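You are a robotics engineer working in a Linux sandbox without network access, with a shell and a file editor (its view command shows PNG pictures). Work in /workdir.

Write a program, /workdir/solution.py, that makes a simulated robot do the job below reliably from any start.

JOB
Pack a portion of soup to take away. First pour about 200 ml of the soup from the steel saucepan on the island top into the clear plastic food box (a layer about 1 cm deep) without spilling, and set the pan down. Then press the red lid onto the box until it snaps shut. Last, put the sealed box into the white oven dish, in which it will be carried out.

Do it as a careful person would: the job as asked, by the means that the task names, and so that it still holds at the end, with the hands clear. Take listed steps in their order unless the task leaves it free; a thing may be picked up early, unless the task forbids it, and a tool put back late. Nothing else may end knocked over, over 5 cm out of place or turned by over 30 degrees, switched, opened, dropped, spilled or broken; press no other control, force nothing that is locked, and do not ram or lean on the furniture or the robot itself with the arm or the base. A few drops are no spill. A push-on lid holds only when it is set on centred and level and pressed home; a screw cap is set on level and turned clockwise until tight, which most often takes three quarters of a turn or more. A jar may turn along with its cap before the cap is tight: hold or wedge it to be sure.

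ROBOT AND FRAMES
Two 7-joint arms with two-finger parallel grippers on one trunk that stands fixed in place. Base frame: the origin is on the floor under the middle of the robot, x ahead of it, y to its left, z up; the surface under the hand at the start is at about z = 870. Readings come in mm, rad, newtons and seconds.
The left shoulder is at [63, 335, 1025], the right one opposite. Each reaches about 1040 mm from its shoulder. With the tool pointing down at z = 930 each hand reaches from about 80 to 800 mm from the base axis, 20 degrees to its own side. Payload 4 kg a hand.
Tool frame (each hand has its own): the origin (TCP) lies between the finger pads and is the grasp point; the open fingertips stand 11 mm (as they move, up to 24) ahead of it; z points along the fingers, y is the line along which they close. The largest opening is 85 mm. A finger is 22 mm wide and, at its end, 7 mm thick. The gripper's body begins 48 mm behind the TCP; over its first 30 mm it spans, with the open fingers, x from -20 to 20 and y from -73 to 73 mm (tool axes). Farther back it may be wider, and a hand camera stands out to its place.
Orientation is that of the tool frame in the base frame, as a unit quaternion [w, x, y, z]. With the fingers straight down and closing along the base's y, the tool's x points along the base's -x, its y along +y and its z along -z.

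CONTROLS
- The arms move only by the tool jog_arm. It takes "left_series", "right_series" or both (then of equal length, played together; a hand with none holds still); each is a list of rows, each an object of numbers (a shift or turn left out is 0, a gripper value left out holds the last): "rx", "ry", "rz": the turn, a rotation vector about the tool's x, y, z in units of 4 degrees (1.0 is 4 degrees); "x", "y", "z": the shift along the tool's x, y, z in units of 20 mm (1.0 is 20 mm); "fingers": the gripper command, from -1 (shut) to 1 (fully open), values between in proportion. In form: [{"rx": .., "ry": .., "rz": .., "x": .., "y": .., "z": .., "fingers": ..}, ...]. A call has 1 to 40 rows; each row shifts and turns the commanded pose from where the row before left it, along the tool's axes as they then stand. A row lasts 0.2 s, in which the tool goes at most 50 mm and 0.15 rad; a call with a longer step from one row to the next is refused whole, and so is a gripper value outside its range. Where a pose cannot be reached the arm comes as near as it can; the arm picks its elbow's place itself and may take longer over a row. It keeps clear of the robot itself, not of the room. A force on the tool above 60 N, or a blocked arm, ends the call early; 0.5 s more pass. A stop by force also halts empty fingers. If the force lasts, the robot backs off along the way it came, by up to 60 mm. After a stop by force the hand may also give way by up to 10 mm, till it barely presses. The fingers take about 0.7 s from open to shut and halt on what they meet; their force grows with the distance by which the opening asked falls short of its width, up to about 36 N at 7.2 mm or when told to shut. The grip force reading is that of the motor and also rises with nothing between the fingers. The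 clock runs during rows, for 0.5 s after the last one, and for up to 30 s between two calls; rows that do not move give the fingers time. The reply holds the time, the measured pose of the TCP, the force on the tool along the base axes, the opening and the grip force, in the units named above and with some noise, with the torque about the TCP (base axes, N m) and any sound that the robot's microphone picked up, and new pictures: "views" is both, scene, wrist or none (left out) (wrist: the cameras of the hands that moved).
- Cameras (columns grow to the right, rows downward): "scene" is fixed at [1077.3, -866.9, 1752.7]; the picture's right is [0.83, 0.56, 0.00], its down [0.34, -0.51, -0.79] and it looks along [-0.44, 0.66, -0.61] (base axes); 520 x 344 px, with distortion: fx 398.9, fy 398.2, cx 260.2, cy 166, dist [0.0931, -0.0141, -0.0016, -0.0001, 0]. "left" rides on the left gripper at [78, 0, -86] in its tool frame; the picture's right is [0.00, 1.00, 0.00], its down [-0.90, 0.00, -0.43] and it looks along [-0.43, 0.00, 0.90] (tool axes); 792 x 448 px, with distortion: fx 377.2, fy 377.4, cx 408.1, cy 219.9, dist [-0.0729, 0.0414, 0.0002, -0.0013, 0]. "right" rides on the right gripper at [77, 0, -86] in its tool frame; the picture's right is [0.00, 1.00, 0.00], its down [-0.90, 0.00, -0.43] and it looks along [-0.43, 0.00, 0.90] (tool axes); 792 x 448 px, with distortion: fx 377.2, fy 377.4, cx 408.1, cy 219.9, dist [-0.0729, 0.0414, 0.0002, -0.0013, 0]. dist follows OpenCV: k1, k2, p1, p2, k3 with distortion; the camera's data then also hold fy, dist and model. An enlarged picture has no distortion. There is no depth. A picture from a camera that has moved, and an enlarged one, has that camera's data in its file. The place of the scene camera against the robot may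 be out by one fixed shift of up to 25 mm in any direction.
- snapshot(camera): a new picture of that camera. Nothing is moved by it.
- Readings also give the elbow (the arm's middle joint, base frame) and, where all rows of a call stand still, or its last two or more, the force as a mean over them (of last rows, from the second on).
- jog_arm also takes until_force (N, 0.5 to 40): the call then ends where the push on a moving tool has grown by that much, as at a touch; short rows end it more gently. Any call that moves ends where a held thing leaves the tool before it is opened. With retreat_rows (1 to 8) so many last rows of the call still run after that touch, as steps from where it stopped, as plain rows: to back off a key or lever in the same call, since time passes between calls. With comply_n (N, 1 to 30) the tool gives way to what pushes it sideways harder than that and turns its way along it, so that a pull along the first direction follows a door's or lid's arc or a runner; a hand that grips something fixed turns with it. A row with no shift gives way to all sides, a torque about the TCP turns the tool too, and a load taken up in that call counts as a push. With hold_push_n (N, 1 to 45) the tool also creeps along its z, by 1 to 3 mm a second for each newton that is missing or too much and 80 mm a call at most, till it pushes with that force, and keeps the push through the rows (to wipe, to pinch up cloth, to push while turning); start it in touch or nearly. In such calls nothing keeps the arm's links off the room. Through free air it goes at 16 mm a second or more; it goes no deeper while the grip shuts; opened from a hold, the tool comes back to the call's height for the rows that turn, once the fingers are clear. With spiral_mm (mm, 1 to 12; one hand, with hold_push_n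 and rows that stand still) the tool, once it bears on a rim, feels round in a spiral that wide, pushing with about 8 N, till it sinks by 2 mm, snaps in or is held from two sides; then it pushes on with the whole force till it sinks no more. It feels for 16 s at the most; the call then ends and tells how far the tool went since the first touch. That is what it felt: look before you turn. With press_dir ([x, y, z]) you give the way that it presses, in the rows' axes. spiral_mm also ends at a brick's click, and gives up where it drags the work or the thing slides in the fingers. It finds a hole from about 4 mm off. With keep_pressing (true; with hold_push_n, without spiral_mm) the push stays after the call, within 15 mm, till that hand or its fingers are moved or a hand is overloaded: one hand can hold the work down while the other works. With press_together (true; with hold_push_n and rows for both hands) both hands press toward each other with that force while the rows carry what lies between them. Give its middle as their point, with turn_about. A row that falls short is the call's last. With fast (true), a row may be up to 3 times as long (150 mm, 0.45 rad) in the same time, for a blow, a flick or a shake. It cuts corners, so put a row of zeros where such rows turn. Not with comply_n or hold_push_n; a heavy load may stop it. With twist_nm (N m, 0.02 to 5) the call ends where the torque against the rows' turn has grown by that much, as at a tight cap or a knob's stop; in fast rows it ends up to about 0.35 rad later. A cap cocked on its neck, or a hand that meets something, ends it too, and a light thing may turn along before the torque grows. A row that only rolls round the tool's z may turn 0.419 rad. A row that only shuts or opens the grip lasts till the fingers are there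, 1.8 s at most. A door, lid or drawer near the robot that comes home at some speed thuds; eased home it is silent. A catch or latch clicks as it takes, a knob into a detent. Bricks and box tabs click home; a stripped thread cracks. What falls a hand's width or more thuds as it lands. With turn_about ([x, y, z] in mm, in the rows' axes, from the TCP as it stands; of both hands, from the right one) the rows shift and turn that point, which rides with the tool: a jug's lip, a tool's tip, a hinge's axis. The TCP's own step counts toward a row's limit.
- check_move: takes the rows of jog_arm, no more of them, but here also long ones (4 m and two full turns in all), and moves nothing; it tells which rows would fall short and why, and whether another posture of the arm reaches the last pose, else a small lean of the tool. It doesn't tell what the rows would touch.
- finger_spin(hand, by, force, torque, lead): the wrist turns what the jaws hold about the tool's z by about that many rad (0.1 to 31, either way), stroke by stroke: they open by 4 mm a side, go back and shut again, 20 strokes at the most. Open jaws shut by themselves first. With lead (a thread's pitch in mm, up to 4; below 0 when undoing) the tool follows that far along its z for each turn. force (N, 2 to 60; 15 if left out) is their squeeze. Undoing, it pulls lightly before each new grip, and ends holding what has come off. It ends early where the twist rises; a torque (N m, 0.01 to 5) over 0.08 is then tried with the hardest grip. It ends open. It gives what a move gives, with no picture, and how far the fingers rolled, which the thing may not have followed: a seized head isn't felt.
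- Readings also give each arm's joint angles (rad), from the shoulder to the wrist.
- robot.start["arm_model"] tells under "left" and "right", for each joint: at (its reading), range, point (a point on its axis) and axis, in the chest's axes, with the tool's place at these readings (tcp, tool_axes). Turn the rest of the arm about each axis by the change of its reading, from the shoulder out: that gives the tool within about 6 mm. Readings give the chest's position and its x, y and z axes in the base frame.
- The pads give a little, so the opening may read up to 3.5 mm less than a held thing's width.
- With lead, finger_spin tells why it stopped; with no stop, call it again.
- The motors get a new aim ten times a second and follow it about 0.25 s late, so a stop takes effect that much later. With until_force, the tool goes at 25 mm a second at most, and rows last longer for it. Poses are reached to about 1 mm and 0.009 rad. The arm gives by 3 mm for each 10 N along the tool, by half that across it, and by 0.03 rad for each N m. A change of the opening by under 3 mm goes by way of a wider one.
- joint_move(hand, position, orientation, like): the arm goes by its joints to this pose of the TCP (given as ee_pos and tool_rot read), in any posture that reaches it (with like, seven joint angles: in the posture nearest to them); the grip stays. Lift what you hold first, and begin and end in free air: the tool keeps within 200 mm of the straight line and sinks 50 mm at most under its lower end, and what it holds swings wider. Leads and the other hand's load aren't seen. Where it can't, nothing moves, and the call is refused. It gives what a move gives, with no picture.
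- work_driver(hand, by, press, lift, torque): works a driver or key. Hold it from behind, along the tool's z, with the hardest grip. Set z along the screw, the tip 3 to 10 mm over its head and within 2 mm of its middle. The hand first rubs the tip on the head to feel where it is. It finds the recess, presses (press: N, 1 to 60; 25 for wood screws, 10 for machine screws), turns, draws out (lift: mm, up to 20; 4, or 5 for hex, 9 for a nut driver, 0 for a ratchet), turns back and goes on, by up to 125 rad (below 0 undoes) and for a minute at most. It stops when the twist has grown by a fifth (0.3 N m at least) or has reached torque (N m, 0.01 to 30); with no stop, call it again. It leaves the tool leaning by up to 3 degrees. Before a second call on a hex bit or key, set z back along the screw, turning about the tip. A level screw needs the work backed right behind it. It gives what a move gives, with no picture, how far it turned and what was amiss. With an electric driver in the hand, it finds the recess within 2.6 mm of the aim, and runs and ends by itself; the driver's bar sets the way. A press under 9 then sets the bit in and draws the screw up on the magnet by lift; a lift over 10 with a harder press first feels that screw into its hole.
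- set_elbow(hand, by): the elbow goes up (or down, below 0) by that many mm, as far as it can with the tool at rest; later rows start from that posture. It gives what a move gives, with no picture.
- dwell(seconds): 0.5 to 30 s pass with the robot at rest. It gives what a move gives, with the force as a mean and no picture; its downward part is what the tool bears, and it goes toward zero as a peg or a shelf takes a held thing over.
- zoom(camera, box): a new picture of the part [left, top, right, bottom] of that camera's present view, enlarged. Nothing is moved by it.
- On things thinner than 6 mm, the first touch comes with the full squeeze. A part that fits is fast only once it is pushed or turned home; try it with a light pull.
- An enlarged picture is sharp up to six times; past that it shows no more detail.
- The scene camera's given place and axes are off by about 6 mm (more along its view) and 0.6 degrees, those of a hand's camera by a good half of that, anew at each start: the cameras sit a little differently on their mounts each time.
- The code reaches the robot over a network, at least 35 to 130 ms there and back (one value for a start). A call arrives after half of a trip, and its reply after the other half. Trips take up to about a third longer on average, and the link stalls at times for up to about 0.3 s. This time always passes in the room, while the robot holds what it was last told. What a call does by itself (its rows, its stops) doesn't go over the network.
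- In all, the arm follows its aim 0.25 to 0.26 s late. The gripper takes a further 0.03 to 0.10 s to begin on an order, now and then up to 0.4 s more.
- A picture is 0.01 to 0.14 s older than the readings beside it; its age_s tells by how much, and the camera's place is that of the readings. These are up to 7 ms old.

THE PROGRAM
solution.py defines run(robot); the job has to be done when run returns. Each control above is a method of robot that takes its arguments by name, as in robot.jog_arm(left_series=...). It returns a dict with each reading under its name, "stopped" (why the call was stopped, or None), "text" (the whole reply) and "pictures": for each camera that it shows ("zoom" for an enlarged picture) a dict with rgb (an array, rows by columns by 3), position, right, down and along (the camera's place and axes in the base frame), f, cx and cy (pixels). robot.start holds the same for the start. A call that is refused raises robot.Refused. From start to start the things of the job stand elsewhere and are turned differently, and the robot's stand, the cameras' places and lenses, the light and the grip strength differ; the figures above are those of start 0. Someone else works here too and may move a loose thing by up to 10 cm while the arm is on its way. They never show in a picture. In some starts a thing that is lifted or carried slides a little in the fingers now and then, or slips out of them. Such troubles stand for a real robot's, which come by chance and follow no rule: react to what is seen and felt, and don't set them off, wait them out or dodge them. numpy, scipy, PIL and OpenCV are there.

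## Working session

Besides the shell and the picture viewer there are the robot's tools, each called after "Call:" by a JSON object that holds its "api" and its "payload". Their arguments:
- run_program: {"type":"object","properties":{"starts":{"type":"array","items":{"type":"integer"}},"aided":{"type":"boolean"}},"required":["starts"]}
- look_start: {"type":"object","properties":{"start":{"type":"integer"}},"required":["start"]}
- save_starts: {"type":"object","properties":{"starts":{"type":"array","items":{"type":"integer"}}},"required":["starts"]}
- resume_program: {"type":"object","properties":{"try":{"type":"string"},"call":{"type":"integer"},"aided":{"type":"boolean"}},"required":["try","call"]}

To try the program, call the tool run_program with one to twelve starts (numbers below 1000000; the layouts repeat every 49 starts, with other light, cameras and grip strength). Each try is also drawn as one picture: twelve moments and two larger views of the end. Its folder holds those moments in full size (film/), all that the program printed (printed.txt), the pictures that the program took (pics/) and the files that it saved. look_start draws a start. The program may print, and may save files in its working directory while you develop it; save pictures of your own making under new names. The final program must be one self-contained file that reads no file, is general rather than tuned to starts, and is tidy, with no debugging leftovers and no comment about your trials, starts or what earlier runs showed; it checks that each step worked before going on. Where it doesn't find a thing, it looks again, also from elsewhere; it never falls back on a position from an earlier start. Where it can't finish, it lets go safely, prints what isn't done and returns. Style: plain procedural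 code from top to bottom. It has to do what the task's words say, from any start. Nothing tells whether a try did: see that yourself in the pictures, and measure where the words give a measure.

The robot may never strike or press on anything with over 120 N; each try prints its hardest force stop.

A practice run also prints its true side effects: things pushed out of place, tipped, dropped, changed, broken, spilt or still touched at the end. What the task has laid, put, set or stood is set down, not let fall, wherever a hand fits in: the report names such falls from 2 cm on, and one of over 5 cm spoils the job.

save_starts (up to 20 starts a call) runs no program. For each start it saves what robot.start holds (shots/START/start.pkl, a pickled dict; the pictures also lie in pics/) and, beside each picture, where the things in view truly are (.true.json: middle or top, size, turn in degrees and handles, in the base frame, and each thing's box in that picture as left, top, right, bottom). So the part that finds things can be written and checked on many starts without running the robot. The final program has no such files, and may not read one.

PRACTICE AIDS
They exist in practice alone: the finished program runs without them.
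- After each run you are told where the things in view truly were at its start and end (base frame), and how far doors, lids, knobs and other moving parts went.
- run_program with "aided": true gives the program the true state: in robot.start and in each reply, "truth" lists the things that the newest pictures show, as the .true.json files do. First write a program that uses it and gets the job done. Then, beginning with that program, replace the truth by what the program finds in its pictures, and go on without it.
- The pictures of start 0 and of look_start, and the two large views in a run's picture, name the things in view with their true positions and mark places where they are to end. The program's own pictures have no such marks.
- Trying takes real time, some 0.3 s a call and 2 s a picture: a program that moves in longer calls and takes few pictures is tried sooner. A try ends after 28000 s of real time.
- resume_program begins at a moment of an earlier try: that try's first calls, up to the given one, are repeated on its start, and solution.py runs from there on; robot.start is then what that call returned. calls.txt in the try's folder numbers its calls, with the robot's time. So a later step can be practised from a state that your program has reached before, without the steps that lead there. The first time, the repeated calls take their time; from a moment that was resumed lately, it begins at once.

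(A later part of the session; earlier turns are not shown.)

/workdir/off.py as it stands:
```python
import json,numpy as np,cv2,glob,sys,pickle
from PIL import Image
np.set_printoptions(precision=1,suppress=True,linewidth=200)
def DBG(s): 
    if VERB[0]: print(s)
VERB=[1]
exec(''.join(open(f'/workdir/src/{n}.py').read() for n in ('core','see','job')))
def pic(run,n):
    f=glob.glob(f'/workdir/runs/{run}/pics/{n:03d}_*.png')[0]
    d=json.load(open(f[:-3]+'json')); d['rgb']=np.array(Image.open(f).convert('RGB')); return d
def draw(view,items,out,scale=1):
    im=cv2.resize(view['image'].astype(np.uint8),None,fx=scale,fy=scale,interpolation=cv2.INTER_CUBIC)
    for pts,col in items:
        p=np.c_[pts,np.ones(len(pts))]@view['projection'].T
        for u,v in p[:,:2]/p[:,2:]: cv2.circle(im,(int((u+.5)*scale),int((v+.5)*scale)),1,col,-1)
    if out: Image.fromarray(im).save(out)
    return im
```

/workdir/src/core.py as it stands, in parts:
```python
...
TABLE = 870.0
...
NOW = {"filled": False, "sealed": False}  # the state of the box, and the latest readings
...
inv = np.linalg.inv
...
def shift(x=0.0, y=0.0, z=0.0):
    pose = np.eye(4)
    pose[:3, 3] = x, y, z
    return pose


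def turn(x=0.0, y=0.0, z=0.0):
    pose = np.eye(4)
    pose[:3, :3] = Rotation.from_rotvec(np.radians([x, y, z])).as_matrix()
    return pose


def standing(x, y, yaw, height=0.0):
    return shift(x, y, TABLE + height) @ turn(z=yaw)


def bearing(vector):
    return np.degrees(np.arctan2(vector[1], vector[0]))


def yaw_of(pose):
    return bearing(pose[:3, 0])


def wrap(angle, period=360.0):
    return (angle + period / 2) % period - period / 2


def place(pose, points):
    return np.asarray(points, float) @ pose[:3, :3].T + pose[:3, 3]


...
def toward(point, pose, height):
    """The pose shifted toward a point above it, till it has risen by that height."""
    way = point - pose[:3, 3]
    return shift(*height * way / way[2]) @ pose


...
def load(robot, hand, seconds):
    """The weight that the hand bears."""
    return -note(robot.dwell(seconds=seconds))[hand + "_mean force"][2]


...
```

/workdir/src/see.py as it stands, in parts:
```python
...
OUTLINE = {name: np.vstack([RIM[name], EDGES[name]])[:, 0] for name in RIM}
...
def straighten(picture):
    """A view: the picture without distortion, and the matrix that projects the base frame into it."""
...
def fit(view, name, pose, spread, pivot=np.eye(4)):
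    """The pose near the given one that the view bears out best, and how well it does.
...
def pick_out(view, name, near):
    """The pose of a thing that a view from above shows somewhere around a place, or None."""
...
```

View /workdir/view/a.png

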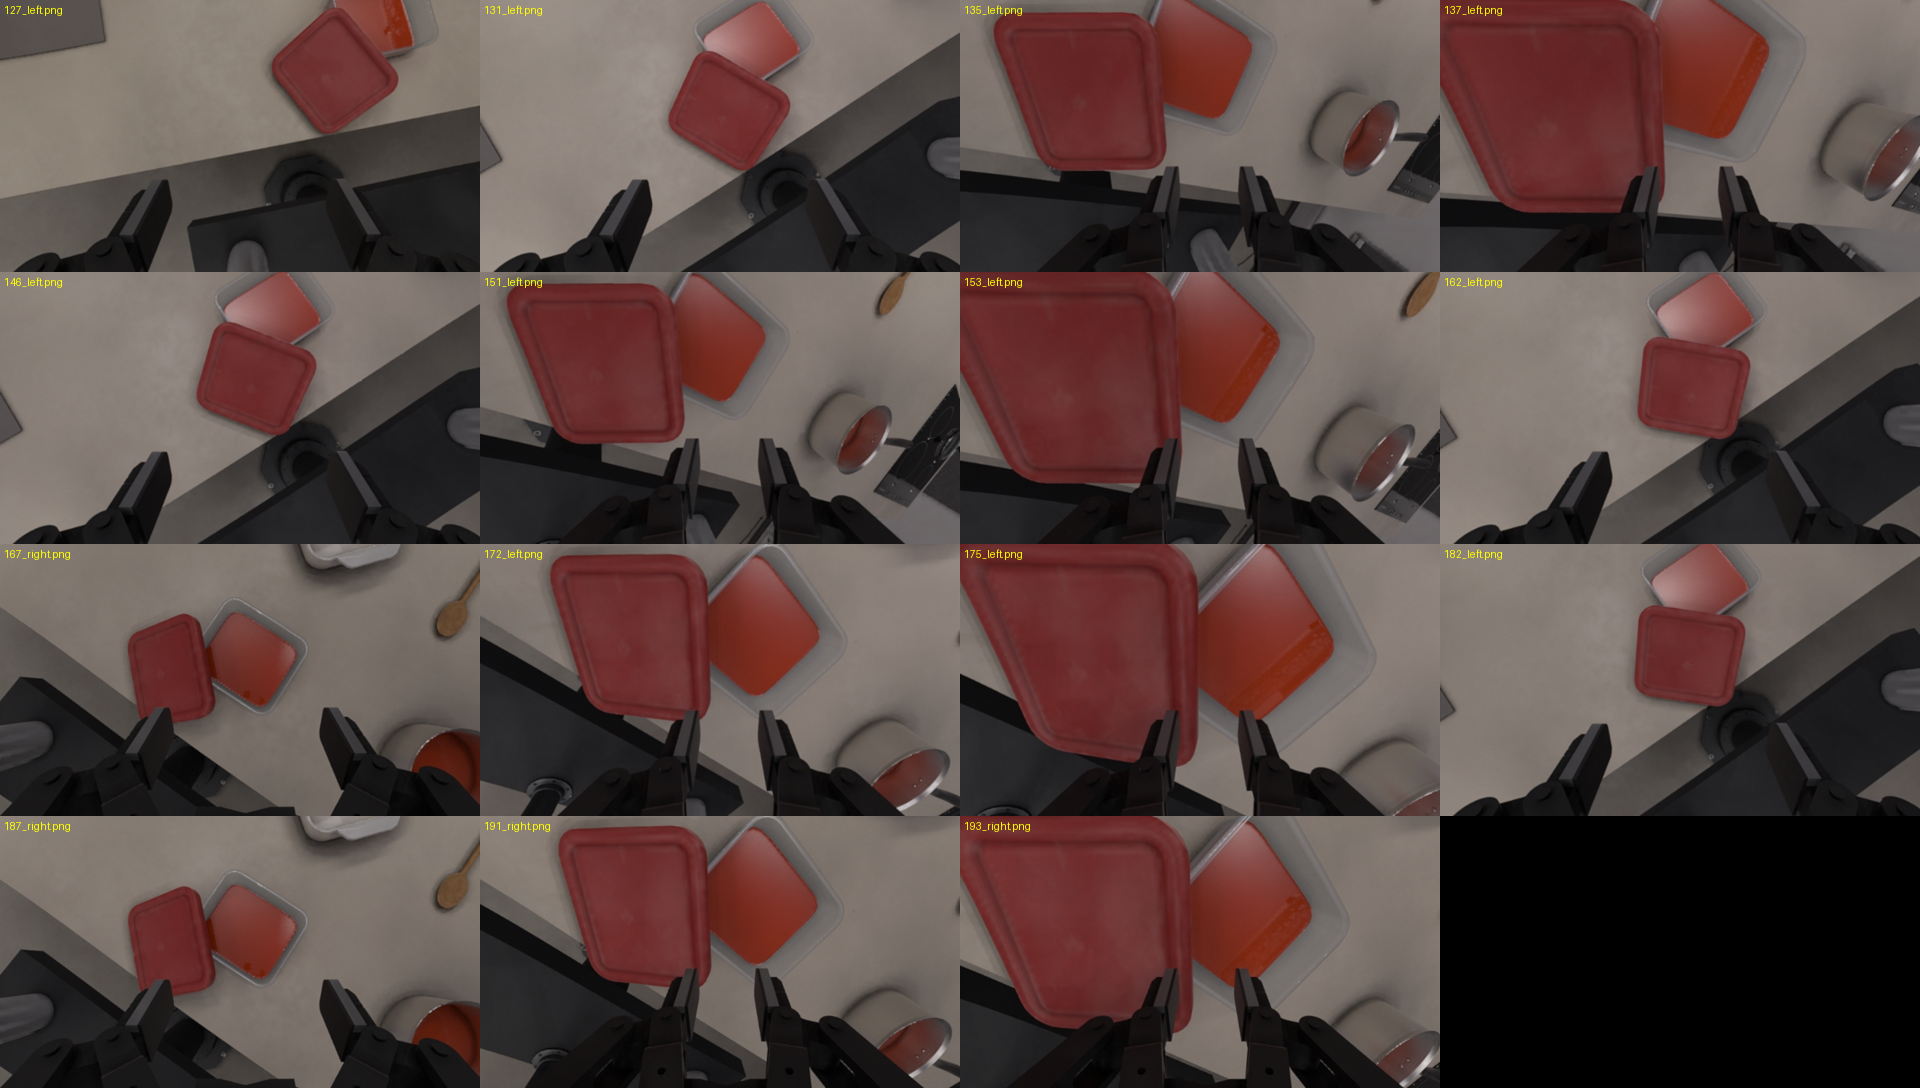

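View /workdir/view/b.png

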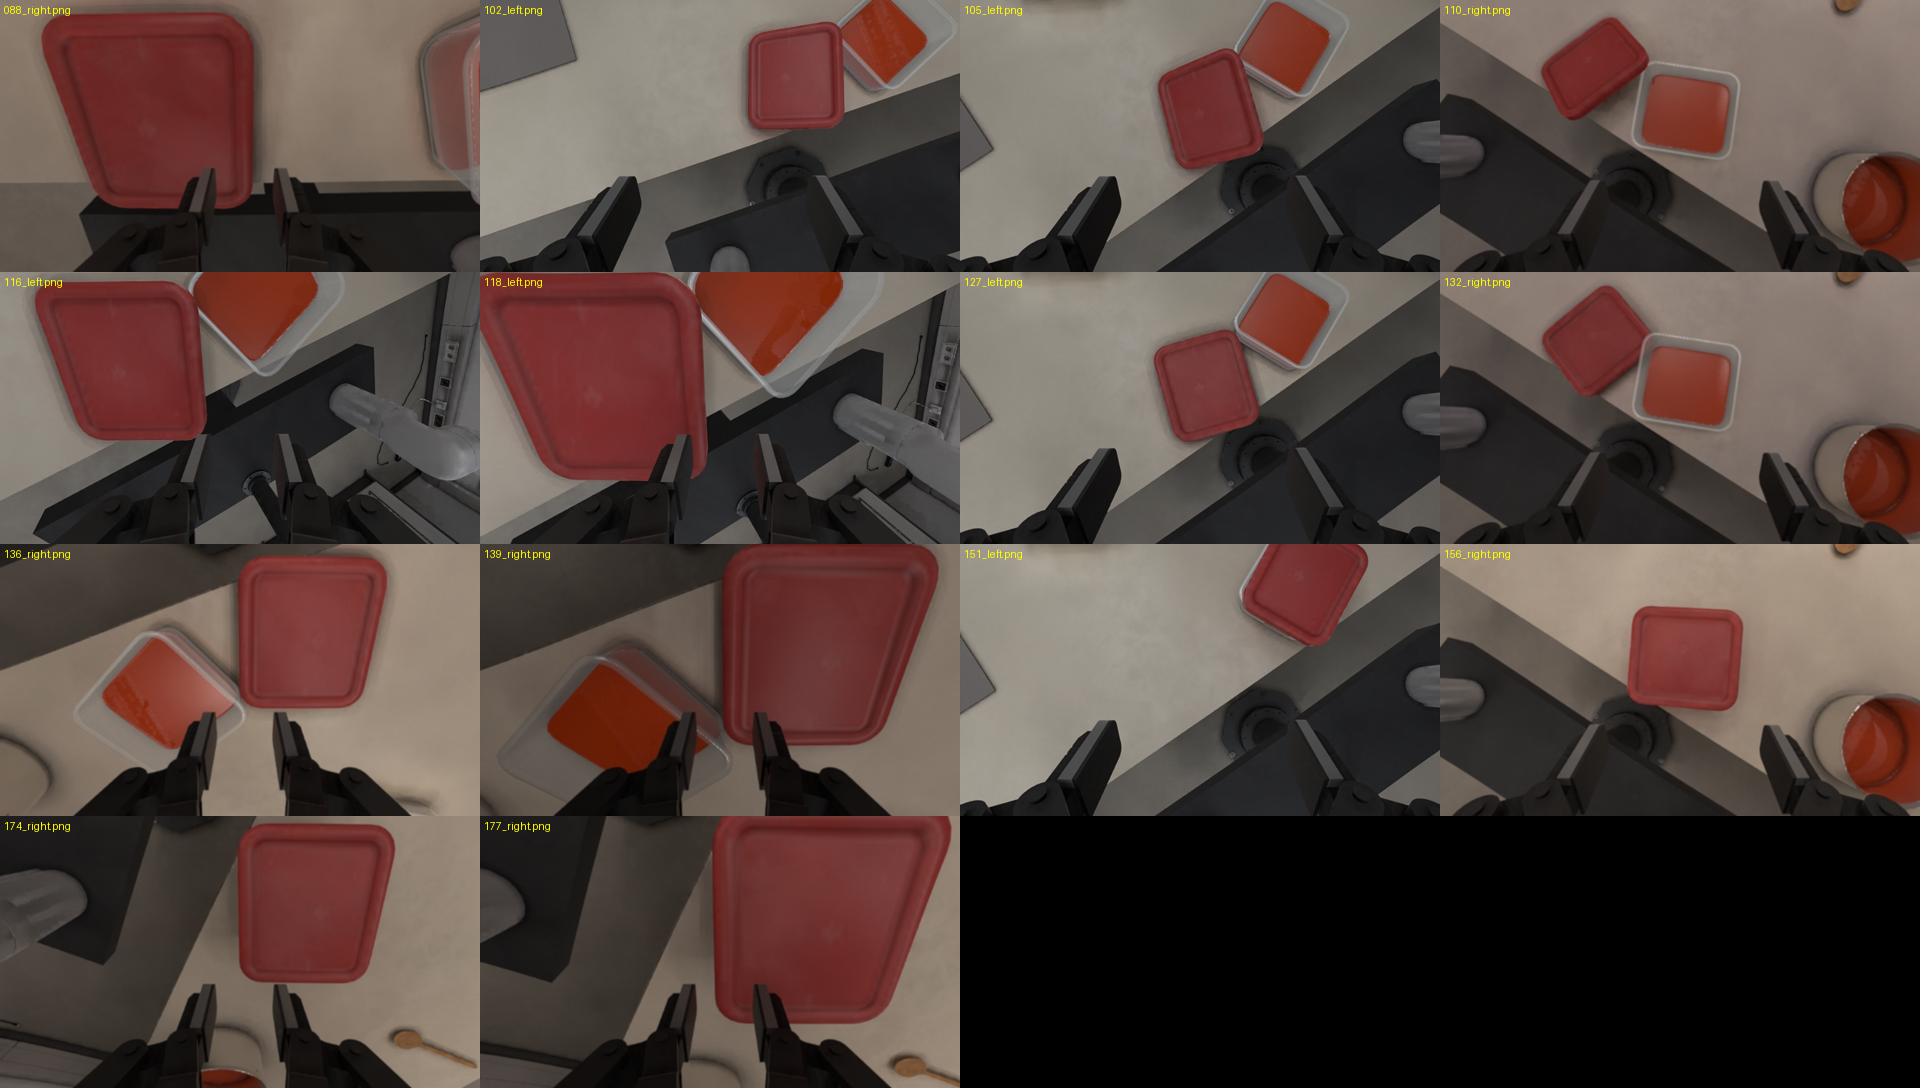

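View /workdir/view/c.png

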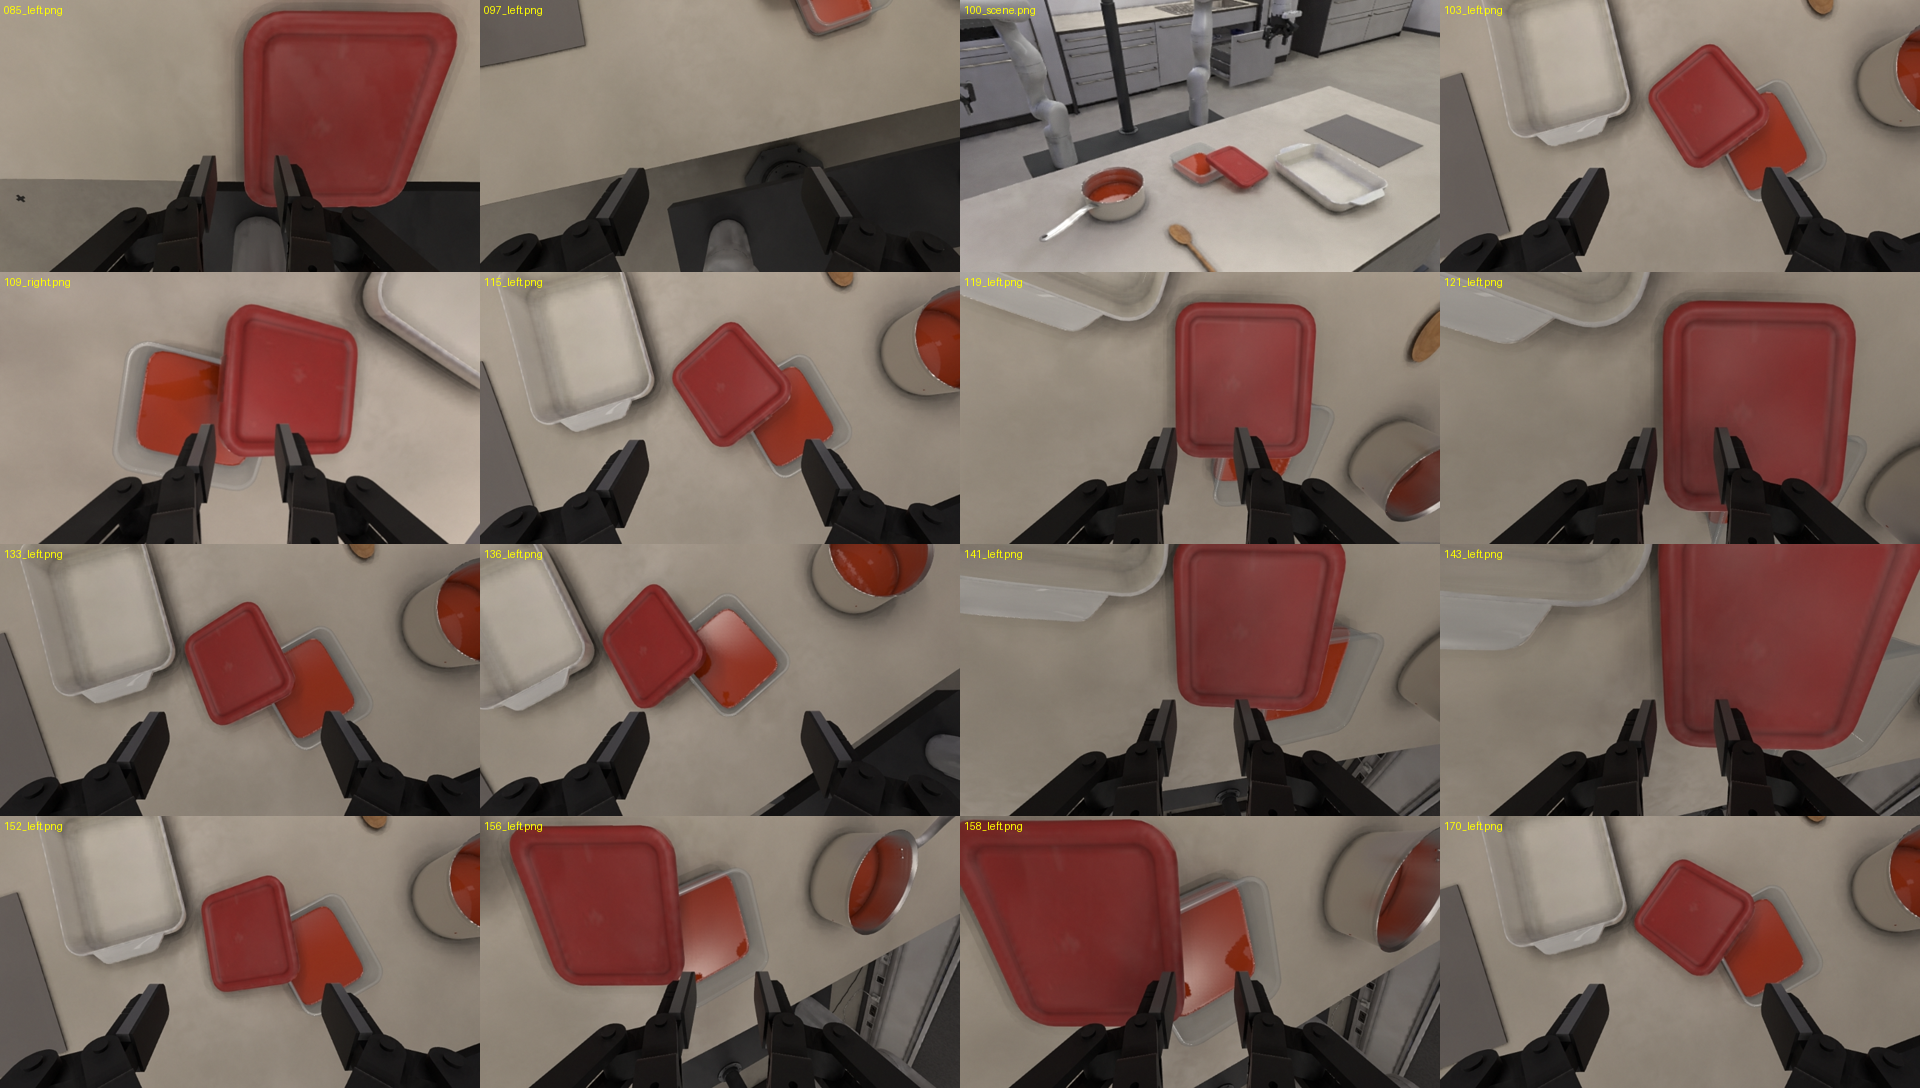

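```bash
cd /workdir; export MALLOC_TRIM_THRESHOLD_=1000000000 MALLOC_MMAP_THRESHOLD_=1000000000 OMP_NUM_THREADS=1 OPENBLAS_NUM_THREADS=1
cat > v20.py <<'E'
exec(open('off.py').read()); VERB[0]=0
import time
for s in (196,211,213,199):
  for f in sorted(glob.glob(f'runs/058_start{s}/log*.pkl')):
    L=pickle.load(open(f,'rb'))
    if L['tag']=='pick lid' and 'lid' in L['seen'] and L['camera']!='scene':
        t=L['truth']['lid']; b=L['truth']['food box']
        print(f[5:],np.array(t['centre']),t['yaw'],t['tilt'],t['size'],'box',np.array(b['centre']),b['yaw'])
E
python3 v20.py; grep -v "cand\|view\|measured\|tilt" runs/058_start199/dbg.txt | awk '/INJ/{f=1} f' | cut -c1-140 | grep -v "measure lid\|lid plan"
```

```text
058_start196/log020.pkl [390. 270. 883.] 180.0 4 [185.0, 165.0, 17.0] box [522. -12. 900.] -88.0
058_start196/log024.pkl [431. 104. 910.] -153.0 23 [185.0, 165.0, 17.0] box [522. -12. 900.] -88.0
058_start196/log025.pkl [431. 104. 910.] -153.0 23 [185.0, 165.0, 17.0] box [522. -12. 900.] -88.0
058_start196/log028.pkl [428.  92. 912.] -143.0 24 [185.0, 165.0, 17.0] box [522. -12. 900.] -88.0
058_start196/log031.pkl [415.  91. 909.] -133.0 22 [185.0, 165.0, 17.0] box [523. -13. 900.] -88.0
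058_start196/log035.pkl [415.  91. 909.] -133.0 22 [185.0, 165.0, 17.0] box [523. -13. 900.] -88.0
058_start196/log039.pkl [415.  91. 909.] -133.0 22 [185.0, 165.0, 17.0] box [523. -13. 900.] -88.0
058_start196/log043.pkl [415.  91. 909.] -133.0 22 [185.0, 165.0, 17.0] box [523. -13. 900.] -88.0
058_start196/log047.pkl [415.  91. 909.] -133.0 22 [185.0, 165.0, 17.0] box [523. -13. 900.] -88.0
058_start196/log051.pkl [415.  91. 909.] -133.0 22 [185.0, 165.0, 17.0] box [523. -13. 900.] -88.0
058_start196/log055.pkl [415.  91. 909.] -133.0 22 [185.0, 165.0, 17.0] box [523. -13. 900.] -88.0
058_start196/log059.pkl [415.  91. 909.] -133.0 22 [185.0, 165.0, 17.0] box [523. -13. 900.] -88.0
058_start196/log063.pkl [415.  91. 909.] -133.0 22 [185.0, 165.0, 17.0] box [523. -13. 900.] -88.0
058_start211/log014.pkl [390. 220. 883.] 180.0 4 [185.0, 165.0, 17.0] box [ 430. -104.  900.] 113.0
058_start211/log018.pkl [411.  92. 909.] 160.0 22 [185.0, 165.0, 17.0] box [ 430. -104.  900.] 113.0
058_start211/log019.pkl [411.  92. 909.] 160.0 22 [185.0, 165.0, 17.0] box [ 430. -104.  900.] 113.0
058_start211/log023.pkl [410.  94. 883.] 161.0 3 [185.0, 165.0, 17.0] box [ 430. -104.  900.] 113.0
058_start211/log027.pkl [ 417. -109.  942.] 117.0 8 [185.0, 165.0, 17.0] box [ 430. -108.  900.] 115.0
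058_start211/log028.pkl [ 417. -109.  942.] 117.0 8 [185.0, 165.0, 17.0] box [ 430. -108.  900.] 115.0
058_start211/log031.pkl [ 409. -113.  942.] 116.0 9 [185.0, 165.0, 17.0] box [ 430. -108.  900.] 115.0
058_start211/log034.pkl [ 391. -115.  941.] 112.0 10 [185.0, 165.0, 17.0] box [ 430. -108.  900.] 115.0
058_start211/log037.pkl [ 389. -113.  941.] 111.0 10 [185.0, 165.0, 17.0] box [ 430. -108.  900.] 115.0
058_start211/log040.pkl [ 402. -106.  937.] 111.0 7 [185.0, 165.0, 17.0] box [ 430. -108.  900.] 115.0
058_start211/log043.pkl [ 400. -106.  937.] 112.0 7 [185.0, 165.0, 17.0] box [ 430. -108.  900.] 115.0
058_start211/log046.pkl [ 399. -108.  937.] 115.0 7 [185.0, 165.0, 17.0] box [ 430. -108.  900.] 115.0
058_start211/log049.pkl [ 444. -108.  938.] 118.0 6 [185.0, 165.0, 17.0] box [ 434. -108.  900.] 116.0
058_start211/log052.pkl [ 442. -112.  939.] 117.0 6 [185.0, 165.0, 17.0] box [ 435. -107.  900.] 116.0
058_start213/log013.pkl [340. 270. 883.] 180.0 4 [185.0, 165.0, 17.0] box [546.   9. 900.] 7.0
058_start213/log019.pkl [643.  91. 919.] -167.0 21 [185.0, 165.0, 17.0] box [546.   9. 900.] 7.0
058_start213/log021.pkl [643.  91. 919.] -167.0 21 [185.0, 165.0, 17.0] box [546.   9. 900.] 7.0
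058_start213/log024.pkl [638. 117. 914.] -179.0 20 [185.0, 165.0, 17.0] box [546.   9. 900.] 7.0
058_start213/log028.pkl [624. 122. 913.] 169.0 25 [185.0, 165.0, 17.0] box [546.   9. 900.] 7.0
058_start213/log031.pkl [643. 108. 914.] 31.0 21 [185.0, 165.0, 17.0] box [546.   9. 900.] 7.0
058_start199/log013.pkl [440. 270. 883.] 180.0 4 [185.0, 165.0, 17.0] box [520.  41. 900.] -71.0
058_start199/log017.pkl [528.  28. 938.] 109.0 6 [185.0, 165.0, 17.0] box [520.  41. 900.] -71.0
058_start199/log018.pkl [528.  28. 938.] 109.0 6 [185.0, 165.0, 17.0] box [520.  41. 900.] -71.0
058_start199/log021.pkl [526.  26. 934.] 109.0 4 [185.0, 165.0, 17.0] box [520.  41. 900.] -71.0
058_start199/log024.pkl [529.  30. 938.] 109.0 6 [185.0, 165.0, 17.0] box [522.  42. 900.] -71.0
058_start199/log027.pkl [535.  26. 938.] 109.0 6 [185.0, 165.0, 17.0] box [522.  42. 900.] -71.0
058_start199/log030.pkl [526.  23. 938.] 109.0 6 [185.0, 165.0, 17.0] box [522.  42. 900.] -71.0
058_start199/log033.pkl [526.  23. 938.] 109.0 6 [185.0, 165.0, 17.0] box [523.  42. 900.] -71.0
178s INJECT 25/23
196s found lid [529.6  28.1 925.8] 109 #18 err [-0.4 -1.6 -3.7] rot [ 2.3 -4.   0.3]
208s press from 967.5
216s pressed to 966.7 F [-3.4, 3.3, 32.1]
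235s pinch at 2.4
248s found lid [528.1  26.2 923.3] 109 #21 err [-0.5 -2.1 -2.2] rot [-0.  -3.9 -0.2]
259s press from 963.3
267s pressed to 962.4 F [-3.9, 2.3, 31.8]
287s pinch at 1.1
288s lid pinched True w 11.8 None
288s INJECT 9/9
304s found lid [531.3  29.4 923.6] 109 #24 err [-1.3 -1.9 -5.9] rot [ 2.7 -4.3  0.2]
316s press from 967.6
323s pressed to 966.6 F [-3.6, 0.3, 31.0]
343s pinch at 4.1
344s lid pinched True w 11.8 None
344s INJECT 3/8
360s found lid [536.4  25.6 925. ] 109 #27 err [-0.8 -1.2 -4.5] rot [ 2.8 -4.1  0. ]
377s pinch at 2.2
389s found lid [528.6  23.1 924.1] 109 #30 err [-0.7 -2.5 -5.4] rot [-3.3 -4.1 -0.5]
406s pinch at 4.6
407s lid pinched True w 12.0 None
407s INJECT 2/9
423s found lid [528.4  23.9 924.4] 109 #33 err [ 0.1 -2.6 -5.1] rot [-3.  -4.4  0.2]
434s press from 966.8
442s pressed to 965.9 F [-2.9, 1.1, 31.6]
460s pinch at 4.1
462s lid pinched True w 12.0 None
469s   measure box #36 err [-3.3  0.5  0. ] rot [0.  0.  0.1]
473s     held lid q 0.74
473s    hold lid change [-3.8  1.1 -3.5] [2.7 1.2 0.4] #37 err [-2.9  1.   1.7] rot [2.6 1.4 0.1]
482s lid height 52.4 tcp 959.1
502s press from 958.9
504s HEARD snap
505s pressed to 957.4 F [-3.9, 2.8, 14.8]
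```

```bash
cd /workdir; cat > v21.py <<'E'
import glob,re,pickle,numpy as np
for d in sorted(glob.glob('runs/05[3-9]_start*')+glob.glob('runs/06*_start*')):
    try: L=open(d+'/dbg.txt').read().split('\n')
    except: continue
    last=None
    for i,l in enumerate(L):
        m=re.search(r'measure lid #(\d+) err \[(.*?)\] rot \[(.*?)\]',l)
        if m: last=m
        if 'slide' in l or 'pack plan' in l: last=None; mode='x'
        if 'lid plan' in l: mode='lid'
        if 'pinch at' in l and last and mode=='lid':
            T=pickle.load(open(f'{d}/log{int(last[1]):03d}.pkl','rb')); t=T['truth']['lid']; b=T['truth']['food box']
            if t['centre'][2]>890:
                off=(np.linalg.inv(T['guess'])@[*b['centre'][:2],922,1])[:2]-(np.linalg.inv(T['guess'])@[*t['centre'],1])[:2]
                print(d[5:],'z',t['centre'][2],'tilt',t['tilt'],'box at',off.round(),'err',last[2],'rot',last[3],l.split('pinch')[1],'OK' if 'pinched' in L[i+1] else 'FAIL')
E
python3 v21.py
```

```text
057_start157 z 934.0 tilt 8 box at [-30. -57.] err -1.  -1.3 -0.7 rot -8.7  1.3  0.5  at -14.3 FAIL
057_start157 z 909.0 tilt 24 box at [  -9. -134.] err  7.6 -0.5 14.1 rot -23.5  -9.3  -0.5  at -12.8 FAIL
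057_start162 z 938.0 tilt 6 box at [21. -1.] err  8.  -3.  -6.4 rot -5.1 -2.9 -0.9  at 8.3 OK
057_start162 z 937.0 tilt 7 box at [40. -7.] err  0.9 -0.4 -1.4 rot -4.6 -5.2 -0.5  at 1.1 OK
057_start176 z 937.0 tilt 7 box at [-14. -28.] err -1.7 -0.3 -0.5 rot -6.2  3.4 -0.1  at 0.3 OK
058_start196 z 910.0 tilt 23 box at [-26. 137.] err 5.5 2.7 1.2 rot 23.9 -1.   1.1  at -2.4 FAIL
058_start196 z 912.0 tilt 24 box at [-12. 131.] err  6.5  4.1 -0.7 rot 24.4 -1.4 -0.1  at -1.5 FAIL
058_start196 z 909.0 tilt 22 box at [  3. 149.] err  20.2   4.9 -14.  rot 17.4  0.8 -1.6  at 19.0 FAIL
058_start196 z 909.0 tilt 22 box at [  2. 147.] err   4.2   6.3 -15.5 rot 20.1 -0.9 -0.6  at 18.4 FAIL
058_start196 z 909.0 tilt 22 box at [  1. 147.] err   5.5   6.4 -15.9 rot 19.5 -0.8 -0.7  at 19.5 FAIL
058_start196 z 909.0 tilt 22 box at [  2. 147.] err   4.4   6.  -15.1 rot 19.7 -0.8 -0.4  at 18.7 FAIL
058_start196 z 909.0 tilt 22 box at [  1. 147.] err   5.5   6.4 -15.2 rot 19.5 -0.6 -0.9  at 18.6 FAIL
058_start196 z 909.0 tilt 22 box at [  1. 147.] err   6.2   6.8 -17.  rot 19.7 -0.4 -1.1  at 20.6 FAIL
058_start196 z 909.0 tilt 22 box at [  3. 149.] err  20.6   4.8 -15.5 rot 17.3  0.5 -1.9  at 19.3 FAIL
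058_start196 z 909.0 tilt 22 box at [  1. 147.] err   5.7   6.8 -16.  rot 19.8 -0.2 -1.1  at 19.5 FAIL
058_start196 z 909.0 tilt 22 box at [  1. 147.] err   4.9   6.1 -16.1 rot 19.9 -1.6 -0.5  at 19.8 FAIL
058_start198 z 933.0 tilt 9 box at [52. 54.] err  9.8  2.5 -0.2 rot  5.4 -4.1 -0.1  at 2.5 OK
058_start198 z 933.0 tilt 9 box at [-64.  34.] err 4.7 3.9 3.2 rot  2.5 10.7 -3.7  at 0.4 OK
058_start198 z 911.0 tilt 24 box at [-44. 130.] err -6.9 -0.4  0.9 rot 21.8 -2.1  1.6  at -0.1 FAIL
058_start198 z 911.0 tilt 24 box at [-31. 132.] err -5.7 -0.7  3.  rot 21.4 -2.1  1.3  at -1.0 OK
058_start199 z 938.0 tilt 6 box at [15.  2.] err  0.8 -2.1 -3.8 rot  2.9 -4.5 -0.3  at 2.4 FAIL
058_start199 z 934.0 tilt 4 box at [15. -0.] err  1.1 -2.8 -1.6 rot  0.2 -4.8 -0.2  at 1.1 OK
058_start199 z 938.0 tilt 6 box at [14.  3.] err -0.4 -2.  -5.  rot  2.6 -4.5  0.4  at 4.1 OK
058_start199 z 938.0 tilt 6 box at [18.  6.] err  0.9 -2.4 -4.2 rot  3.3 -4.6  0.2  at 2.2 FAIL
058_start199 z 938.0 tilt 6 box at [18. -1.] err -2.4 -3.9 -5.  rot -3.4 -6.6 -0.8  at 4.6 OK
058_start199 z 938.0 tilt 6 box at [17. -2.] err -0.4 -3.6 -4.6 rot -3.6 -5.9 -0.8  at 4.1 OK
058_start200 z 915.0 tilt 23 box at [ 58. 106.] err  6.9  5.7 -3.8 rot 21.5 -5.9  1.   at 4.6 FAIL
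058_start200 z 913.0 tilt 22 box at [ 55. 117.] err 3.8 1.  0.4 rot 22.6 -4.7  2.1  at -2.1 OK
058_start204 z 936.0 tilt 8 box at [-44.  25.] err -3.7  1.8 -1.2 rot  3.   4.5 -0.1  at 2.4 OK
058_start204 z 936.0 tilt 8 box at [50. -6.] err  1.5 -1.7  0.5 rot -3.9 -6.8 -0.3  at -0.6 OK
058_start204 z 936.0 tilt 8 box at [ 51. -13.] err  1.  -2.4 -1.4 rot -4.  -6.9 -0.8  at 0.7 OK
058_start204 z 935.0 tilt 8 box at [-55.  24.] err -1.3  2.8 -0.5 rot  6.1  5.6 -0.3  at -0.9 OK
058_start206 z 933.0 tilt 9 box at [59. 51.] err  2.2  3.2 -0.1 rot  5.8 -4.1 -0.5  at 1.4 OK
058_start206 z 933.0 tilt 5 box at [ 6. 46.] err -3.6  1.3  3.4 rot  6.2 -1.7 -0.   at -4.5 OK
058_start206 z 939.0 tilt 11 box at [-20.  42.] err -2.4 -0.  -1.9 rot 7.4 8.5 0.2  at 0.6 OK
058_start206 z 939.0 tilt 11 box at [-20.  43.] err -3.2  1.7 -3.1 rot 7.5 7.8 0.5  at 2.0 FAIL
058_start206 z 935.0 tilt 8 box at [-24.  41.] err -1.5  0.4 -0.3 rot 7.2 5.2 0.7  at -0.9 OK
058_start208 z 912.0 tilt 22 box at [133.  20.] err -0.8  1.7  2.6 rot   1.7 -20.7  -0.4  at -4.7 OK
058_start208 z 914.0 tilt 23 box at [120.  20.] err 2.5 1.1 2.5 rot  -0.8 -20.7  -2.   at -1.9 OK
058_start208 z 913.0 tilt 25 box at [ -1. 108.] err -3.6  1.5  2.9 rot 24.8 -0.7  0.5  at -2.7 OK
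058_start211 z 909.0 tilt 22 box at [-84. 169.] err  0.5 -2.1  6.1 rot 22.1  0.6  0.4  at -6.6 FAIL
058_start211 z 942.0 tilt 8 box at [ -4. -10.] err -14.7   0.2  -7.3 rot -6.1  6.2  0.9  at 8.6 OK
058_start211 z 942.0 tilt 9 box at [ 3. 19.] err 18.1  0.7 -7.8 rot  3.3 -3.1 -2.4  at 7.0 FAIL
058_start211 z 941.0 tilt 10 box at [ 6. 37.] err 16.5 -0.1 -5.7 rot  5.  -4.1 -2.7  at 4.4 FAIL
058_start211 z 941.0 tilt 10 box at [ 7. 38.] err 17.  0. -5. rot  5.  -2.9 -2.7  at 3.3 FAIL
058_start211 z 937.0 tilt 7 box at [11. 24.] err 12.7 -0.2 -2.  rot  3.9 -0.8 -1.9  at -3.6 FAIL
058_start211 z 937.0 tilt 7 box at [12. 26.] err 14.3 -0.5 -2.6 rot  3.9 -0.6 -2.2  at -3.7 FAIL
058_start211 z 937.0 tilt 7 box at [12. 27.] err -9.9  7.4 -5.1 rot  1.5 -5.2  3.8  at 6.2 OK
058_start211 z 938.0 tilt 6 box at [4. 8.] err -9.4  2.3 -4.9 rot  4.6 -2.2 -0.1  at 1.6 FAIL
058_start211 z 939.0 tilt 6 box at [7. 4.] err -10.    2.1  -5.4 rot  3.2 -4.6  0.2  at 2.6 FAIL
058_start213 z 919.0 tilt 21 box at [-108.  -50.] err -2.4 -1.1 -5.  rot -13.3  18.2   1.7  at 2.0 OK
058_start213 z 914.0 tilt 20 box at [ -94. -100.] err -23.3  -2.8 -16.5 rot -16.1  11.    2.   at 11.7 FAIL
058_start213 z 913.0 tilt 25 box at [ 55. 117.] err 0.9 0.2 0.4 rot 24.8 -0.8  0.2  at -3.4 OK
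```

```bash
cd /workdir; export MALLOC_TRIM_THRESHOLD_=1000000000 MALLOC_MMAP_THRESHOLD_=1000000000 OMP_NUM_THREADS=1 OPENBLAS_NUM_THREADS=1
cat > v22.py <<'E'
exec(open('off.py').read()); VERB[0]=0
import time
NOW['filled']=True
def or_propped(view, lid, quality):
    raised = toward(view["eye"], standing(*lid[:2,3],yaw_of(lid),lid[2,3]-TABLE), TABLE + 35 - lid[2, 3])
    fits = [fit(view, "lid", raised @ turn(z=yaw) @ turn(*tilt), [4, 4, 5, 5, 5, 3]) for yaw in (0,90) for tilt in ((20, 0), (-20, 0), (0, 20), (0, -20))]
    def d(p,q):
        c=place(p,[0,0,8.5])-T['centre']; return f"q {q:.2f} dz {c[2]:.0f} tilt {np.degrees(np.arccos(p[2,2])):.0f}@{bearing(p[:3,2]):.0f} dyaw {wrap(yaw_of(p)-T['yaw'],180):.0f} low {place(p,OUTLINE['lid']-[0,0,10])[:,2].min()-TABLE:.0f}"
    print('    first',d(lid,quality),' | ',' | '.join(d(*f) for f in sorted(fits,key=lambda f:-f[1])[:3]))
    return lid,quality
seen=set()
fs=sorted(glob.glob(f'runs/05[78]_start*/log*.pkl'))
for f in fs[int(sys.argv[1])::2]:
    L=pickle.load(open(f,'rb'))
    if L['tag']=='pick lid' and 'lid' in L['seen'] and L['camera']!='scene':
        T=L['truth']['lid']; b=L['truth']['food box']
        key=(f[:17],tuple(T['centre']),tuple(np.round(np.array(L['pic']['position'])/30)))
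        if T['tilt']<12 or key in seen or L['now']['sealed']: continue
        seen.add(key); t0=time.time()
        print(f[5:],np.array(T['centre']),T['yaw'],T['tilt'],'away',round(bearing(np.array(T['centre'])-b['centre'])))
        pick_out(straighten(L['pic']),'lid',shift(*T['centre'])); print('   ',round(time.time()-t0,1))
E
python3 v22.py 0 > /tmp/a & python3 v22.py 1 > /tmp/b; wait; cat /tmp/a /tmp/b
```

```text
057_start157/log028.pkl [398. 132. 909.] -127.0 24 away 139
    first q 0.54 dz -22 tilt 6@84 dyaw 3 low -2  |  q 0.73 dz 1 tilt 25@148 dyaw -0 low -5 | q 0.64 dz -1 tilt 19@147 dyaw -0 low 1 | q 0.54 dz -2 tilt 17@51 dyaw 5 low -0
    1.6
058_start196/log024.pkl [431. 104. 910.] -153.0 23 away 128
    first q 0.64 dz 15 tilt 12@121 dyaw 1 low 29  |  q 0.71 dz 1 tilt 23@118 dyaw 0 low 1 | q 0.70 dz 2 tilt 19@110 dyaw -1 low 4 | q 0.70 dz 0 tilt 20@125 dyaw 1 low 1
    1.4
058_start196/log028.pkl [428.  92. 912.] -143.0 24 away 132
    first q 0.66 dz 10 tilt 12@125 dyaw -0 low 26  |  q 0.78 dz 1 tilt 25@126 dyaw -0 low 1 | q 0.76 dz 1 tilt 20@130 dyaw -0 low 5 | q 0.76 dz -4 tilt 20@121 dyaw -1 low -1
    1.1
058_start198/log026.pkl [ 460. -209.  911.] 30.0 24 away -42
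    first q 0.60 dz -27 tilt 12@-67 dyaw 1 low -13  |  q 0.83 dz 2 tilt 24@-59 dyaw 1 low 1 | q 0.77 dz -1 tilt 20@-61 dyaw 0 low 3 | q 0.75 dz -3 tilt 20@-57 dyaw 1 low 0
    1.3
058_start198/log030.pkl [ 458. -208.  911.] 35.0 24 away -42
    first q 0.61 dz -25 tilt 10@-71 dyaw 1 low -9  |  q 0.78 dz 3 tilt 24@-52 dyaw 0 low 2 | q 0.75 dz 0 tilt 20@-53 dyaw -0 low 4 | q 0.67 dz 16 tilt 40@-56 dyaw 89 low -9
    1.2
058_start200/log019.pkl [ 451. -190.  915.] -101.0 23 away -38
    first q 0.57 dz -31 tilt 15@-47 dyaw 1 low -23  |  q 0.74 dz -4 tilt 23@-26 dyaw 0 low -5 | q 0.71 dz -4 tilt 22@-32 dyaw -0 low -5 | q 0.62 dz 3 tilt 19@-11 dyaw 1 low 12
    1.3
058_start208/log024.pkl [435. 213. 912.] 117.0 22 away 116
    first q 0.68 dz 15 tilt 12@118 dyaw 2 low 30  |  q 0.74 dz 5 tilt 22@116 dyaw 1 low 5 | q 0.74 dz 5 tilt 20@111 dyaw 1 low 6 | q 0.73 dz 4 tilt 19@126 dyaw 0 low 5
    1.3
058_start208/log028.pkl [452. 207. 914.] 108.0 23 away 111
    first q 0.61 dz 16 tilt 13@88 dyaw 3 low 27  |  q 0.77 dz 1 tilt 24@109 dyaw 0 low -1 | q 0.75 dz 5 tilt 20@106 dyaw 1 low 8 | q 0.75 dz 2 tilt 20@114 dyaw 1 low 5
    1.3
058_start211/log019.pkl [411.  92. 909.] 160.0 22 away 96
    first q 0.69 dz -20 tilt 2@170 dyaw -1 low 8  |  q 0.85 dz 4 tilt 22@72 dyaw 0 low 3 | q 0.82 dz 7 tilt 20@74 dyaw 1 low 9 | q 0.69 dz -4 tilt 1@-85 dyaw -0 low 25
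    1.2
058_start213/log019.pkl [643.  91. 919.] -167.0 21 away 40
    first q 0.48 dz -29 tilt 3@-140 dyaw -82 low 7  |  q 0.78 dz -3 tilt 23@48 dyaw 0 low -5 | q 0.78 dz -3 tilt 22@51 dyaw 1 low -4 | q 0.58 dz -4 tilt 12@-91 dyaw -80 low 14
    1.0
058_start213/log021.pkl [643.  91. 919.] -167.0 21 away 40
    first q 0.66 dz 5 tilt 15@56 dyaw 1 low 16  |  q 0.78 dz -5 tilt 23@48 dyaw 0 low -6 | q 0.78 dz -5 tilt 24@50 dyaw -0 low -9 | q 0.58 dz -9 tilt 37@106 dyaw 85 low -26
    1.0
058_start213/log031.pkl [643. 108. 914.] 31.0 21 away 46
    first q 0.50 dz -31 tilt 5@-9 dyaw -85 low -5  |  q 0.83 dz -2 tilt 21@49 dyaw 1 low -3 | q 0.82 dz 0 tilt 21@52 dyaw 1 low -1 | q 0.76 dz 1 tilt 20@35 dyaw 1 low 5
    1.1
057_start157/log029.pkl [398. 132. 909.] -127.0 24 away 139
    first q 0.68 dz -17 tilt 12@148 dyaw -0 low -4  |  q 0.79 dz 2 tilt 25@147 dyaw 0 low -3 | q 0.78 dz 1 tilt 20@151 dyaw 0 low 1 | q 0.58 dz -1 tilt 10@-107 dyaw 2 low 11
    1.3
058_start196/log025.pkl [431. 104. 910.] -153.0 23 away 128
    first q 0.62 dz -20 tilt 5@141 dyaw -0 low 2  |  q 0.79 dz 1 tilt 25@116 dyaw -0 low -2 | q 0.77 dz 1 tilt 20@113 dyaw -0 low 3 | q 0.76 dz -1 tilt 21@126 dyaw 1 low -1
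    1.1
058_start196/log031.pkl [415.  91. 909.] -133.0 22 away 136
    first q 0.71 dz -18 tilt 12@134 dyaw -0 low -5  |  q 0.77 dz 0 tilt 22@133 dyaw -1 low -1 | q 0.77 dz -1 tilt 20@127 dyaw -1 low -2 | q 0.76 dz 1 tilt 20@140 dyaw -0 low 3
    1.1
058_start198/log027.pkl [ 460. -209.  911.] 30.0 24 away -42
    first q 0.60 dz -25 tilt 7@-80 dyaw 1 low -5  |  q 0.78 dz 2 tilt 23@-59 dyaw 0 low 2 | q 0.73 dz 4 tilt 20@-59 dyaw 0 low 9 | q 0.64 dz 14 tilt 40@-61 dyaw 89 low -11
    1.1
058_start200/log022.pkl [ 453. -201.  913.] -109.0 22 away -41
    first q 0.57 dz -30 tilt 13@-49 dyaw 1 low -19  |  q 0.74 dz -2 tilt 22@-28 dyaw 1 low -1 | q 0.69 dz -4 tilt 20@-18 dyaw 1 low 3 | q 0.62 dz 13 tilt 37@-20 dyaw 90 low -7
    1.3
058_start208/log025.pkl [435. 213. 912.] 117.0 22 away 116
    first q 0.64 dz 14 tilt 12@117 dyaw 2 low 28  |  q 0.77 dz 3 tilt 23@118 dyaw -0 low 1 | q 0.76 dz 1 tilt 20@123 dyaw -0 low 2 | q 0.75 dz 3 tilt 20@114 dyaw 1 low 4
    1.4
058_start208/log031.pkl [608. 117. 913.] 105.0 25 away 16
    first q 0.48 dz -31 tilt 10@-77 dyaw 87 low -11  |  q 0.46 dz -4 tilt 16@-79 dyaw 87 low 7 | q 0.46 dz -3 tilt 16@-87 dyaw 88 low 6 | q 0.46 dz -5 tilt 16@-74 dyaw 88 low 6
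    1.3
058_start208/log033.pkl [608. 117. 913.] 105.0 25 away 16
    first q 0.48 dz -24 tilt 9@34 dyaw -1 low -5  |  q 0.75 dz 3 tilt 25@16 dyaw 0 low 4 | q 0.64 dz -9 tilt 21@16 dyaw 1 low -3 | q 0.49 dz 5 tilt 15@-24 dyaw 4 low 12
    1.2
058_start211/log018.pkl [411.  92. 909.] 160.0 22 away 96
    first q 0.72 dz 21 tilt 12@79 dyaw 2 low 33  |  q 0.84 dz 5 tilt 22@71 dyaw 0 low 5 | q 0.84 dz 5 tilt 20@66 dyaw 0 low 6 | q 0.83 dz 5 tilt 20@77 dyaw 1 low 5
    1.1
058_start213/log024.pkl [638. 117. 914.] -179.0 20 away 50
    first q 0.72 dz -21 tilt 16@54 dyaw 1 low -15  |  q 0.74 dz -2 tilt 21@52 dyaw 1 low -5 | q 0.74 dz -2 tilt 21@55 dyaw 1 low -5 | q 0.54 dz -14 tilt 12@95 dyaw 5 low 5
    1.2
058_start213/log028.pkl [624. 122. 913.] 169.0 25 away 55
    first q 0.55 dz -28 tilt 5@-137 dyaw -1 low -3  |  q 0.74 dz 0 tilt 26@77 dyaw -0 low -2 | q 0.63 dz -0 tilt 21@90 dyaw 1 low 2 | q 0.59 dz 4 tilt 18@51 dyaw 3 low 5
    1.0
```

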